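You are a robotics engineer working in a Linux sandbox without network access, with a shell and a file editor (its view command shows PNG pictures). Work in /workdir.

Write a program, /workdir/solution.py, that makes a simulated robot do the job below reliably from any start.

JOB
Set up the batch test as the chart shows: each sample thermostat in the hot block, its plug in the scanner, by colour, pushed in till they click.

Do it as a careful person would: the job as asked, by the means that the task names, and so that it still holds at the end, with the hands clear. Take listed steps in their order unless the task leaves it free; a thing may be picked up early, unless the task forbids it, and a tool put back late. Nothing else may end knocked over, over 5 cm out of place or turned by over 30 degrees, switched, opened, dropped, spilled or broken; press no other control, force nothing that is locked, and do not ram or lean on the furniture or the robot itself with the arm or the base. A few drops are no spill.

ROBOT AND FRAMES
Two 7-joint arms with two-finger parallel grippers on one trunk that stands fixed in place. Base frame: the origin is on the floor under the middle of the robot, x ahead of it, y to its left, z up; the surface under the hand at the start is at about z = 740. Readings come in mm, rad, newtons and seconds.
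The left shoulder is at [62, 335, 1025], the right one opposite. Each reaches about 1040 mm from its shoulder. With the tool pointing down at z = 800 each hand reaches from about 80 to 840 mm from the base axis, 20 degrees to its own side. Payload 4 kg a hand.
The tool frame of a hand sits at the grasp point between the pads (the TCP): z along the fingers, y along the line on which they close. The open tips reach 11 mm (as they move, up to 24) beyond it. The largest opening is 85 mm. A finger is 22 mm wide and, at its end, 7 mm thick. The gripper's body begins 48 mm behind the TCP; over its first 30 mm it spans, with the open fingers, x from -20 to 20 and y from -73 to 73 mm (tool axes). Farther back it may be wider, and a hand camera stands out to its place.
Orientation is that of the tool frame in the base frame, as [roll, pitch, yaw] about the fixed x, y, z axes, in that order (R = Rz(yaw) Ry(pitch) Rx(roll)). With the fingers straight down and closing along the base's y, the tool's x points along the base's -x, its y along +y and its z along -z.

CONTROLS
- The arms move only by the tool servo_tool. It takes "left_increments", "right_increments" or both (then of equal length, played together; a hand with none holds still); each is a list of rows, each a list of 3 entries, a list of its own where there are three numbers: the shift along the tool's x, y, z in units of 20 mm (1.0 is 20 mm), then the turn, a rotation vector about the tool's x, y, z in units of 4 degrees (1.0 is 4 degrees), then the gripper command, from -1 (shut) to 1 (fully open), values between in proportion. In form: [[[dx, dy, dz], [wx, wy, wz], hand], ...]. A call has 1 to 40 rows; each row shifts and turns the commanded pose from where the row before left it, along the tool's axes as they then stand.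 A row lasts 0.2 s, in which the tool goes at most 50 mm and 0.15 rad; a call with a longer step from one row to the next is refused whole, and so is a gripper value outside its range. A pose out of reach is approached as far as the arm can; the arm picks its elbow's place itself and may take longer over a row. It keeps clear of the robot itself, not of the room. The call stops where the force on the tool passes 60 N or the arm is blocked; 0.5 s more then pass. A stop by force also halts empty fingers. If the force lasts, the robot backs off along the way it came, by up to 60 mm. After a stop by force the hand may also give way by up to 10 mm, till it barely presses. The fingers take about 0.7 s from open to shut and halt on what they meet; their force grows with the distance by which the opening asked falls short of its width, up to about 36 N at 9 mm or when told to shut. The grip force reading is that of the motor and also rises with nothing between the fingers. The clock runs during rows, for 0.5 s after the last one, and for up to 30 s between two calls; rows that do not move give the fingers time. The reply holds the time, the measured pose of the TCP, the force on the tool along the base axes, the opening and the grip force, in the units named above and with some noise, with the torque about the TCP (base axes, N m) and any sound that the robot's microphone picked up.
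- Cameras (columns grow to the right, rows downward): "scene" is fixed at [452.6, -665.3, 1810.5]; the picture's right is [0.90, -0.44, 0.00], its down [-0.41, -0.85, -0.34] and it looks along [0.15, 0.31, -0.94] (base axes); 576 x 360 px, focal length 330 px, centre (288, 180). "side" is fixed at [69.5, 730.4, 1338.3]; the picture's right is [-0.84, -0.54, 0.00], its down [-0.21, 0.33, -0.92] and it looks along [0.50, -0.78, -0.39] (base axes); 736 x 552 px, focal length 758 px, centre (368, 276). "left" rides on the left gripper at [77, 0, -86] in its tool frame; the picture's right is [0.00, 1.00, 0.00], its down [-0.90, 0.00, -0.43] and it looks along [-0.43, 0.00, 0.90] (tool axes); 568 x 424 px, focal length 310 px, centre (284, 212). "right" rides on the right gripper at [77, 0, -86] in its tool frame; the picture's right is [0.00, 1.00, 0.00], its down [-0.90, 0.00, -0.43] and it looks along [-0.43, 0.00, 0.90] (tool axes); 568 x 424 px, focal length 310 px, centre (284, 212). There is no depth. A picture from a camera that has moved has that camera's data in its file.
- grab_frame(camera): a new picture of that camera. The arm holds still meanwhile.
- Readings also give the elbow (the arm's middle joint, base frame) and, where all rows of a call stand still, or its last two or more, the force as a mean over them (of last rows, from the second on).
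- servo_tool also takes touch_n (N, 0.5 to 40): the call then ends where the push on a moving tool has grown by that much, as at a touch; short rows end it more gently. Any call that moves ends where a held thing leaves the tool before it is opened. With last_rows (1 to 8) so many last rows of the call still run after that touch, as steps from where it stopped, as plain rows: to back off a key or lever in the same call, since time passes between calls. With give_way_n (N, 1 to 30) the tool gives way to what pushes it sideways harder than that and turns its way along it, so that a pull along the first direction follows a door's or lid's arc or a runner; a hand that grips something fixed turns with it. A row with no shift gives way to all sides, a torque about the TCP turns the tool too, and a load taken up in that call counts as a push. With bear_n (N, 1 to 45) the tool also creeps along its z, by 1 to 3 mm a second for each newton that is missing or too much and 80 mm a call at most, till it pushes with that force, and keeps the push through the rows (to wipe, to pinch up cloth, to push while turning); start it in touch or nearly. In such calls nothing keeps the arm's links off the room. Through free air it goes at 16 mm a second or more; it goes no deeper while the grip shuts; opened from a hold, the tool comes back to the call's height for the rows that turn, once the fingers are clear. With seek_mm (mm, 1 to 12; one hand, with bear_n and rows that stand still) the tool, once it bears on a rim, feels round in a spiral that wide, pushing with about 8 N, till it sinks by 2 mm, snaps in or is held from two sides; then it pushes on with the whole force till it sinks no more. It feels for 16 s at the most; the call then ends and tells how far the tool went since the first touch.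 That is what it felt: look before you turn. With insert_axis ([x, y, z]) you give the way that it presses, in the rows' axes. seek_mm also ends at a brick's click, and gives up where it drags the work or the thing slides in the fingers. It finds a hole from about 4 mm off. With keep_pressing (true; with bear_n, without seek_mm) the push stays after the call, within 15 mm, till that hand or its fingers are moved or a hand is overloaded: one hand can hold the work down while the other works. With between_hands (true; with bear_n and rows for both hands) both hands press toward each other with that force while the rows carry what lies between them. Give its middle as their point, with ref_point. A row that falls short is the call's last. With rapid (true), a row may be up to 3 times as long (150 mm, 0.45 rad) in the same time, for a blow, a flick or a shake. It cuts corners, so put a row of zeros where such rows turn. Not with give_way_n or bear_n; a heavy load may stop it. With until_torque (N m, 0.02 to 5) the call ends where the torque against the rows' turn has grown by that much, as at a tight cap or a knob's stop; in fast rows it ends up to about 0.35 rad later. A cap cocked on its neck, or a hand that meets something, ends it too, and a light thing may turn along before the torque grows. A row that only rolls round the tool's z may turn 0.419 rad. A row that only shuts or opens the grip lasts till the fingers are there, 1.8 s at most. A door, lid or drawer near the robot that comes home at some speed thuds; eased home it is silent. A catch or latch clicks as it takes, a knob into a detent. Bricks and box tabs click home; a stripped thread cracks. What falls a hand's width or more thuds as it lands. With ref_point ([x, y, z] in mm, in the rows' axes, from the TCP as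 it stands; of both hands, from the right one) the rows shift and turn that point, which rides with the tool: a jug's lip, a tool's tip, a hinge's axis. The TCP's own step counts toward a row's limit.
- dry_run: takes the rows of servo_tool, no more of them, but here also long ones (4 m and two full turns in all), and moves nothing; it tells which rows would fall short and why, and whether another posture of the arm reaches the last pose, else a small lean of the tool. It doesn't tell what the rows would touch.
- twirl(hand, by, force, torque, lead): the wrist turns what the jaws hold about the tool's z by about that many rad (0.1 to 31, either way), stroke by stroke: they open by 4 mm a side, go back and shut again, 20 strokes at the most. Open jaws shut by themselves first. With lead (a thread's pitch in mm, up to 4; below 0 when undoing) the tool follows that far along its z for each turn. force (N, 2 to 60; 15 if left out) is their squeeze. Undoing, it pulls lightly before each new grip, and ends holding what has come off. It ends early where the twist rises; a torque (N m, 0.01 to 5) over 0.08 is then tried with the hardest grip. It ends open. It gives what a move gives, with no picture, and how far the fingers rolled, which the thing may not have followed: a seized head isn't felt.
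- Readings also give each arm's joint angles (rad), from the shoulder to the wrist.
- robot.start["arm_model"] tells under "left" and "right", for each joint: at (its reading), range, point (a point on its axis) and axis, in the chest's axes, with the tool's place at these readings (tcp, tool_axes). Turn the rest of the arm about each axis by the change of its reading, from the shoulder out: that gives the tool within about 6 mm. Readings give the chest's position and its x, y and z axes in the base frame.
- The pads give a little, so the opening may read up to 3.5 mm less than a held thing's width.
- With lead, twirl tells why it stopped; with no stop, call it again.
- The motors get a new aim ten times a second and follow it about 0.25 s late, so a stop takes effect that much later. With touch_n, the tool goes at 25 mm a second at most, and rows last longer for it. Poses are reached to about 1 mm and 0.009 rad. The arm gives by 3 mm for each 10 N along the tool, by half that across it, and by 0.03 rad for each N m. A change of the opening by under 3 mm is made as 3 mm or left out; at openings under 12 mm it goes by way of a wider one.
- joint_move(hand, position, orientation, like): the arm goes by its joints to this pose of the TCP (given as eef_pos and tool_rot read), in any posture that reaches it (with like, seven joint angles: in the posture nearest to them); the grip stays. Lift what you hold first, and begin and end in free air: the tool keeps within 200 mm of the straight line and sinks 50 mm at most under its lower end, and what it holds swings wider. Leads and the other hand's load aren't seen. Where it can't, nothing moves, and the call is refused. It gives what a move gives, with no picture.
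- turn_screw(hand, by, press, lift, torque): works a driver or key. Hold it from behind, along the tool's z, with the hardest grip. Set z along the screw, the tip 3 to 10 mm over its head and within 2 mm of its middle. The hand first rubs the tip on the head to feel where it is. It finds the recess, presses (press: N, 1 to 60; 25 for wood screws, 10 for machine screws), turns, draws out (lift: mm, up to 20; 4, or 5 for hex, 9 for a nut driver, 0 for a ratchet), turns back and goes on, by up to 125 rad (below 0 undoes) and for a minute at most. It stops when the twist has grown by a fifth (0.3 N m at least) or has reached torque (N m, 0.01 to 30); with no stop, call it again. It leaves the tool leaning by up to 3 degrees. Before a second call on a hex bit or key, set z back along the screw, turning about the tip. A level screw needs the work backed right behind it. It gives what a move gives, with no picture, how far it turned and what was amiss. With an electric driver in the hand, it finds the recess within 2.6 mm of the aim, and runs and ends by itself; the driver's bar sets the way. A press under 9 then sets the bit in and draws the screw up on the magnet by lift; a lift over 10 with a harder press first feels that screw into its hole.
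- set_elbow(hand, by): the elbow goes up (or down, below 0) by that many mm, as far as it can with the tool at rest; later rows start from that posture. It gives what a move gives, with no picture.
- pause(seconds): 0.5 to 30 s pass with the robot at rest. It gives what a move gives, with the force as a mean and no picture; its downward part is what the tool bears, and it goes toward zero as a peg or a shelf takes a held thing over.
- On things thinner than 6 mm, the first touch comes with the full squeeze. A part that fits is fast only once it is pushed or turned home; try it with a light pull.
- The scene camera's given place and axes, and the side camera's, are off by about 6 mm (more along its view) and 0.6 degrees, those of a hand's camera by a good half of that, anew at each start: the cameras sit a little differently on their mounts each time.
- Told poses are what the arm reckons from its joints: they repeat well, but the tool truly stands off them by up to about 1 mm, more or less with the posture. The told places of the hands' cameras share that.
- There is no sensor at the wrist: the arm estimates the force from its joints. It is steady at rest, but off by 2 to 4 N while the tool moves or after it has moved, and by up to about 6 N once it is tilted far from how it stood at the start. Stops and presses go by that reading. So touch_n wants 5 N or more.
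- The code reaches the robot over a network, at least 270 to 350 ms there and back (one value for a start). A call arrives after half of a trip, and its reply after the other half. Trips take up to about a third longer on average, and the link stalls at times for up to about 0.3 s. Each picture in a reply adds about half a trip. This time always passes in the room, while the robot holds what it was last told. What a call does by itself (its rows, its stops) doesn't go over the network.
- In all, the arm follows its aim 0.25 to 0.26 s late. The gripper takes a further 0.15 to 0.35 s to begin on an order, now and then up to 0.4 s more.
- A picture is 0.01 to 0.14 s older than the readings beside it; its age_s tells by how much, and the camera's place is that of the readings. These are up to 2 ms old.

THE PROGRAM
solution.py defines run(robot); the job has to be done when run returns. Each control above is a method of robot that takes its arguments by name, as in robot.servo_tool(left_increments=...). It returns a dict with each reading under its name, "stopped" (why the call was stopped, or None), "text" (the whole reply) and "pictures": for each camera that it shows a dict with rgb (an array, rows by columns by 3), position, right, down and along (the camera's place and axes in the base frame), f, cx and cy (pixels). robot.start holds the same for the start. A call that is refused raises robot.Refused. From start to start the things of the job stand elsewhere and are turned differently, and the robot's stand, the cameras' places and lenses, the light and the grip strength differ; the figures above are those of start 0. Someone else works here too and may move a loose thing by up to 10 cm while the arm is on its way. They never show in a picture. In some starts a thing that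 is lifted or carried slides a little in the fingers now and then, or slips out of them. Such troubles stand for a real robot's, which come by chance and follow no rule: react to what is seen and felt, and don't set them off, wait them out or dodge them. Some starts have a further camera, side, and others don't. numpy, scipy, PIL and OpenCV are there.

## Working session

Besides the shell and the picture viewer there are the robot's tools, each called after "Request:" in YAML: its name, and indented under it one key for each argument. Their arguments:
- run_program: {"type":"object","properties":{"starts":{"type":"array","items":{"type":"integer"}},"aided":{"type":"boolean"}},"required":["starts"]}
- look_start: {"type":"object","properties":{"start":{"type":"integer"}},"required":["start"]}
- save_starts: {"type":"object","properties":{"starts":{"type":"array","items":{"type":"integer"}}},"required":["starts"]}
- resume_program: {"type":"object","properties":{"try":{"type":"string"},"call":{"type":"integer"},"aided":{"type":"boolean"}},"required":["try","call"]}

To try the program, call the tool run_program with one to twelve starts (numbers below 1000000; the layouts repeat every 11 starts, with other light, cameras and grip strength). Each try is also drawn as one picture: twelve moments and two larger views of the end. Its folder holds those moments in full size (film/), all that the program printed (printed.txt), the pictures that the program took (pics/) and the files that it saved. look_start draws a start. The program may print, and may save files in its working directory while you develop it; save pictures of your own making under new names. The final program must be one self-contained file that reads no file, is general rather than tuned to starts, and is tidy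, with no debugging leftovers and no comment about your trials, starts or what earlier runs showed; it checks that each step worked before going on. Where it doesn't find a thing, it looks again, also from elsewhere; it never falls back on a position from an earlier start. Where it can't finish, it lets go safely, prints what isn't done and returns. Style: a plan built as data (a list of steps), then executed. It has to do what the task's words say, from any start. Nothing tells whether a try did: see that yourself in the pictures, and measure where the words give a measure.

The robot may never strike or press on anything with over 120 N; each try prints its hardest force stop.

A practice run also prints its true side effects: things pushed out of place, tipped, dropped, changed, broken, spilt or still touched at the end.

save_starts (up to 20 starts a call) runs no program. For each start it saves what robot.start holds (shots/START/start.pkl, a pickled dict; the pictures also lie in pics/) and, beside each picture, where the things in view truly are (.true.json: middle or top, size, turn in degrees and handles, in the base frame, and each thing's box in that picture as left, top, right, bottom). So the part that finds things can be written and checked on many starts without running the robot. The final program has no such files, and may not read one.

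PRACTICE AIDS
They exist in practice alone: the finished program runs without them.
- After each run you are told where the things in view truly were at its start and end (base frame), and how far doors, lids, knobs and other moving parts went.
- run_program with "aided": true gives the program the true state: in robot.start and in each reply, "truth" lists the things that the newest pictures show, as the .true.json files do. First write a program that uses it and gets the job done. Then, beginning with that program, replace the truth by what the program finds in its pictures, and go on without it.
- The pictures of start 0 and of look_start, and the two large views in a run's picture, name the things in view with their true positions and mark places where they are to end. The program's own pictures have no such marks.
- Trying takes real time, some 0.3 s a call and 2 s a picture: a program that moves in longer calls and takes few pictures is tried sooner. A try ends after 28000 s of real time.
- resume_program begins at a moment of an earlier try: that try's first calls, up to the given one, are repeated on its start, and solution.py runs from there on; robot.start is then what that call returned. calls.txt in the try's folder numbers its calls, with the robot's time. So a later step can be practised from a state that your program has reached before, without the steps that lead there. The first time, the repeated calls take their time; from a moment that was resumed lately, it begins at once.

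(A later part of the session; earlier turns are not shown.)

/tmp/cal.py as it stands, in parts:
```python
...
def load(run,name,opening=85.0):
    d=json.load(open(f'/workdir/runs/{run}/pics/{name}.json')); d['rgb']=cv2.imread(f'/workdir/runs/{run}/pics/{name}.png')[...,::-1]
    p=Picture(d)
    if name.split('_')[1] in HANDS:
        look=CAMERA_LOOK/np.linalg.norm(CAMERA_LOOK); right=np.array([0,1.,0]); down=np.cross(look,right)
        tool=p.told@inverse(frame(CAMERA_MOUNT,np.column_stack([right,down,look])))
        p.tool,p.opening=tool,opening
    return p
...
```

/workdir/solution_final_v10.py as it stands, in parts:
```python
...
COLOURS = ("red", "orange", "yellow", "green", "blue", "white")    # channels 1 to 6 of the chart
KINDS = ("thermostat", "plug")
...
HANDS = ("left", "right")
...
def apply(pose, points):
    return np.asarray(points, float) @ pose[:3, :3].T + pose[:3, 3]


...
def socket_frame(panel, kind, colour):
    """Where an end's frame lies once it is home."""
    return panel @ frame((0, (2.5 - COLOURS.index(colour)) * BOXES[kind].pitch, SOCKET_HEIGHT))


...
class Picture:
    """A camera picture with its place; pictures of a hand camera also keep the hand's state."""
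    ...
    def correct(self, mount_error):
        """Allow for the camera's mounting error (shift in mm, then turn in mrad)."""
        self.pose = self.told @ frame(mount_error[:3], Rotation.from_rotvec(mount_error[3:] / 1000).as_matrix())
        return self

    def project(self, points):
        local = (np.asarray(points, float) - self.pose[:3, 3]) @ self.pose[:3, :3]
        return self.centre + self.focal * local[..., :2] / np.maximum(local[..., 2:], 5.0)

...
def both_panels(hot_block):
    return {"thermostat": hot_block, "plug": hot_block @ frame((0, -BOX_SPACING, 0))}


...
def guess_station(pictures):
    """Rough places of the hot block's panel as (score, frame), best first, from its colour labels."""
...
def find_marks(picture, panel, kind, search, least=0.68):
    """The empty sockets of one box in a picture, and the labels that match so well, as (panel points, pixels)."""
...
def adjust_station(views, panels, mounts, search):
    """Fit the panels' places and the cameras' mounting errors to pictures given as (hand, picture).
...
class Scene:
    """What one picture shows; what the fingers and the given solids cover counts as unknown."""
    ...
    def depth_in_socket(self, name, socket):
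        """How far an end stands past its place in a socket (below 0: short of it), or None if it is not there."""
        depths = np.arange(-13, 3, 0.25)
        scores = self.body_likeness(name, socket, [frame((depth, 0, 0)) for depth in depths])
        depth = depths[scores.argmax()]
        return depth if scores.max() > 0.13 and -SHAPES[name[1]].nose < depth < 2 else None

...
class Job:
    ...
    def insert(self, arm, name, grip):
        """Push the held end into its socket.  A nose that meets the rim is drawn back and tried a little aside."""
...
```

View /tmp/final_0.png

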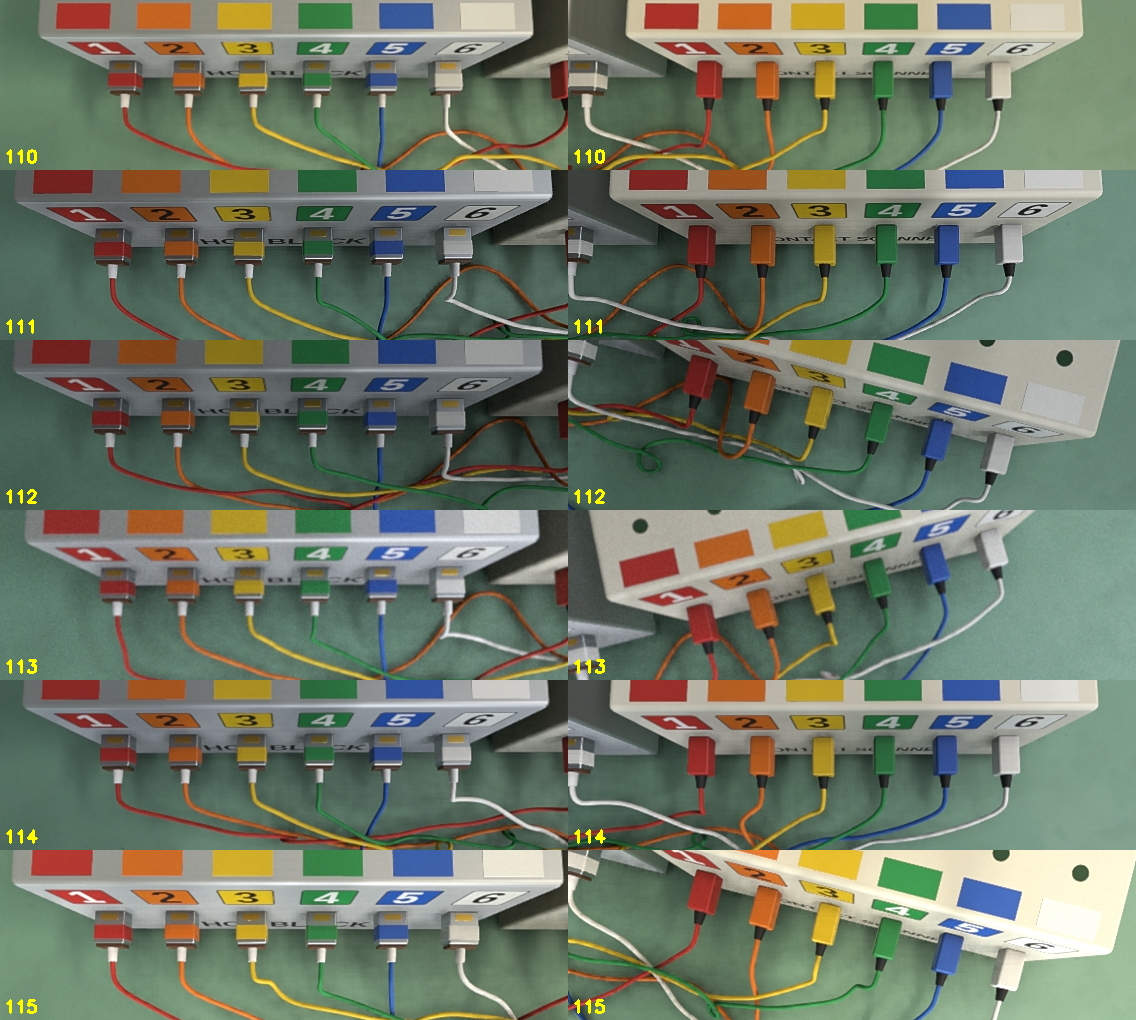

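View /tmp/final_1.png

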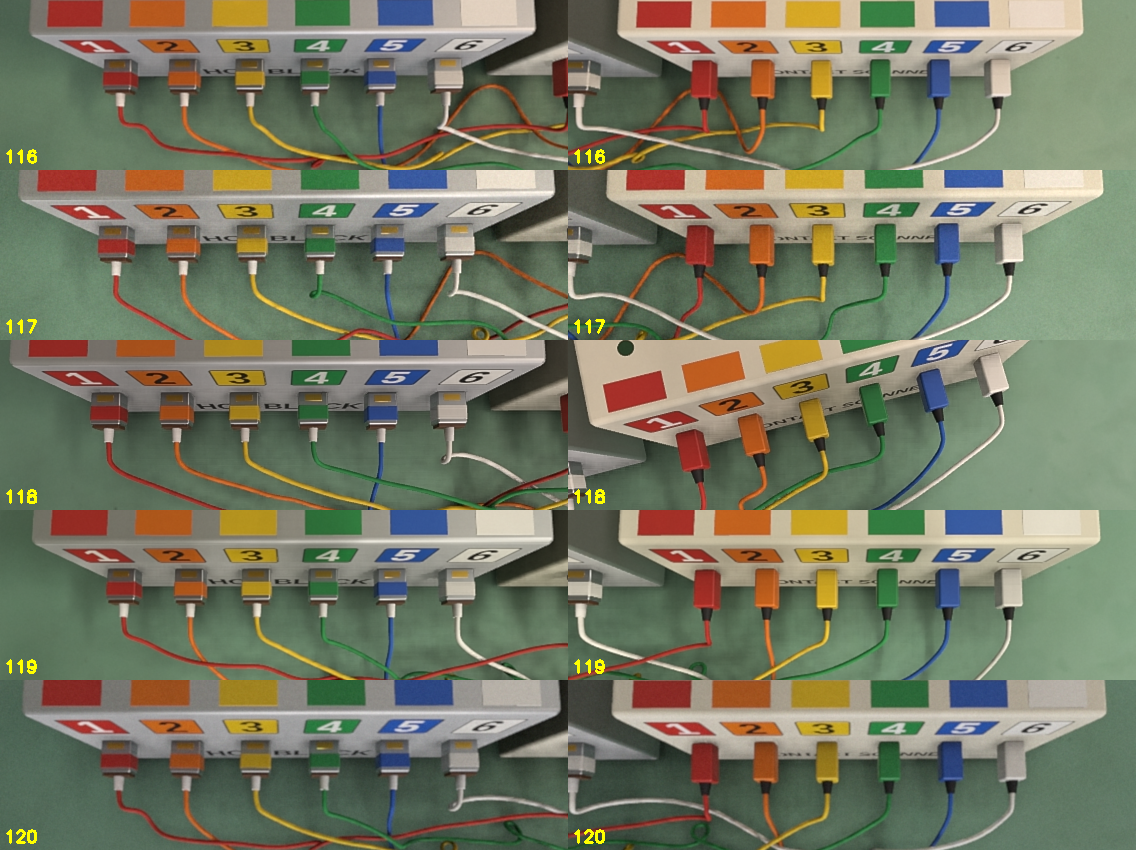

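```bash
cd /workdir && cat > /tmp/white.py <<'E'
import sys,glob,os
sys.path.insert(0,'/tmp')
from cal import load
sys.path.insert(0,'/workdir')
from solution_final_v10 import *
import solution_final_v10 as S
from multiprocessing import Pool
def pic(run,n):
    p=load(run,n); q=S.Picture.__new__(S.Picture); q.__dict__=p.__dict__; return q
def one(s):
    run=f'045_start{s}'
    names=sorted((os.path.basename(f)[:-4] for f in glob.glob(f'/workdir/runs/{run}/pics/*.png')),key=lambda n:int(n.split('_')[0]))
    hb=guess_station([pic(run,n) for n in names if n.startswith('000') or 'scene' in n or 'side' in n])[0][1]
    hand=[n for n in names if not n.startswith('000') and n.split('_')[1] in HANDS]
    views=[(n.split('_')[1],pic(run,n)) for n in hand[:7]+names[-2:]]
    panels,mounts=both_panels(hb),{h:np.zeros(6) for h in HANDS}
    for k in (16,6,3): panels,mounts,marks,mis=adjust_station(views,panels,mounts,k)
    out=f'{s}'
    for kind,(h,p) in zip(KINDS,views[-2:]):
        p.correct(mounts[h]); m,px=find_marks(p,panels[kind],kind,5,0.5)
        if len(m)>2: p.centre+=np.median(px-p.project(apply(panels[kind],m)),axis=0)
        sc=Scene(p,panels['thermostat']); d=[sc.depth_in_socket((c,kind),socket_frame(panels[kind],kind,c)) for c in COLOURS]
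        out+=f' | {kind} '+' '.join('None' if v is None else f'{v:+.2f}' for v in d)
    return out
if __name__=='__main__':
    with Pool(4) as pool: print('\n'.join(pool.map(one,range(110,121))))
E
OMP_NUM_THREADS=1 python /tmp/white.py; python - <<'E'
import glob,os,cv2,numpy as np
fs=sorted(glob.glob('/workdir/runs/045_start120/pics/*.png'),key=lambda f:int(os.path.basename(f).split('_')[0]))
print([os.path.basename(f) for f in fs[-9:]])
a=cv2.resize(cv2.imread(fs[-2])[120:240,340:520],None,fx=3,fy=3,interpolation=cv2.INTER_CUBIC)
b=cv2.resize(cv2.imread(fs[-3])[120:240,170:350],None,fx=3,fy=3,interpolation=cv2.INTER_CUBIC)
cv2.imwrite('/tmp/t.png',np.hstack([a,b]))
E
```

```text
110 | thermostat -0.50 -0.50 -0.50 -0.25 -0.25 +0.00 | plug -0.50 -0.75 -0.25 +0.25 -0.75 +0.25
111 | thermostat -0.25 +0.25 +0.00 -0.25 -0.50 +0.00 | plug -0.50 -0.25 -0.50 -0.75 -1.50 +0.50
112 | thermostat +0.00 +0.00 -0.50 +0.00 -0.75 -0.50 | plug +0.00 -0.25 -0.25 -0.75 -1.50 +0.50
113 | thermostat -0.50 -0.25 -0.50 -0.75 -0.25 -0.50 | plug -0.50 -1.00 -0.75 +0.00 -0.25 +0.00
114 | thermostat -0.75 -0.50 -0.25 -0.25 -0.50 -0.50 | plug -0.75 -0.50 -1.00 +0.00 -0.75 +0.50
115 | thermostat -0.50 +0.00 -0.50 -0.75 -0.50 -0.25 | plug +0.25 -0.25 -0.75 -1.00 -0.50 +0.50
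116 | thermostat -0.25 -0.50 -0.50 -0.50 -0.50 -0.25 | plug -0.75 -0.50 -0.75 +0.50 -0.50 +0.50
117 | thermostat +0.00 +0.00 +0.00 -0.50 -0.50 +0.00 | plug -0.75 -0.50 -0.25 +0.25 -0.75 +0.50
118 | thermostat -0.25 -0.50 -0.25 +0.00 -0.75 +0.00 | plug -0.50 -0.25 -0.25 +0.50 -1.25 +0.75
119 | thermostat -0.50 -0.50 -0.25 -0.50 -0.75 -0.50 | plug -0.75 -0.25 -0.75 +0.00 -1.25 +0.50
120 | thermostat -1.50 -1.50 -1.50 -1.25 -1.00 -0.50 | plug -1.00 +0.00 +0.00 +0.25 +0.00 +0.50
['535_left.png', '538_left.png', '541_left.png', '544_left.png', '547_left.png', '550_left.png', '579_left.png', '582_left.png', '585_left.png']
```

View /tmp/t.png

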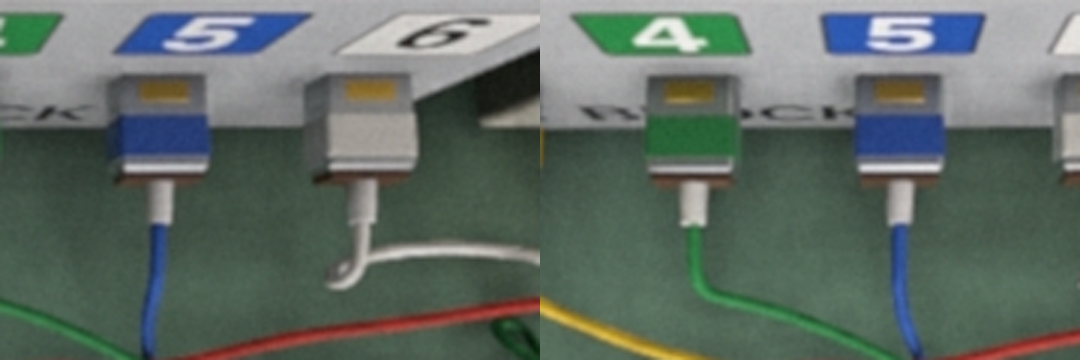

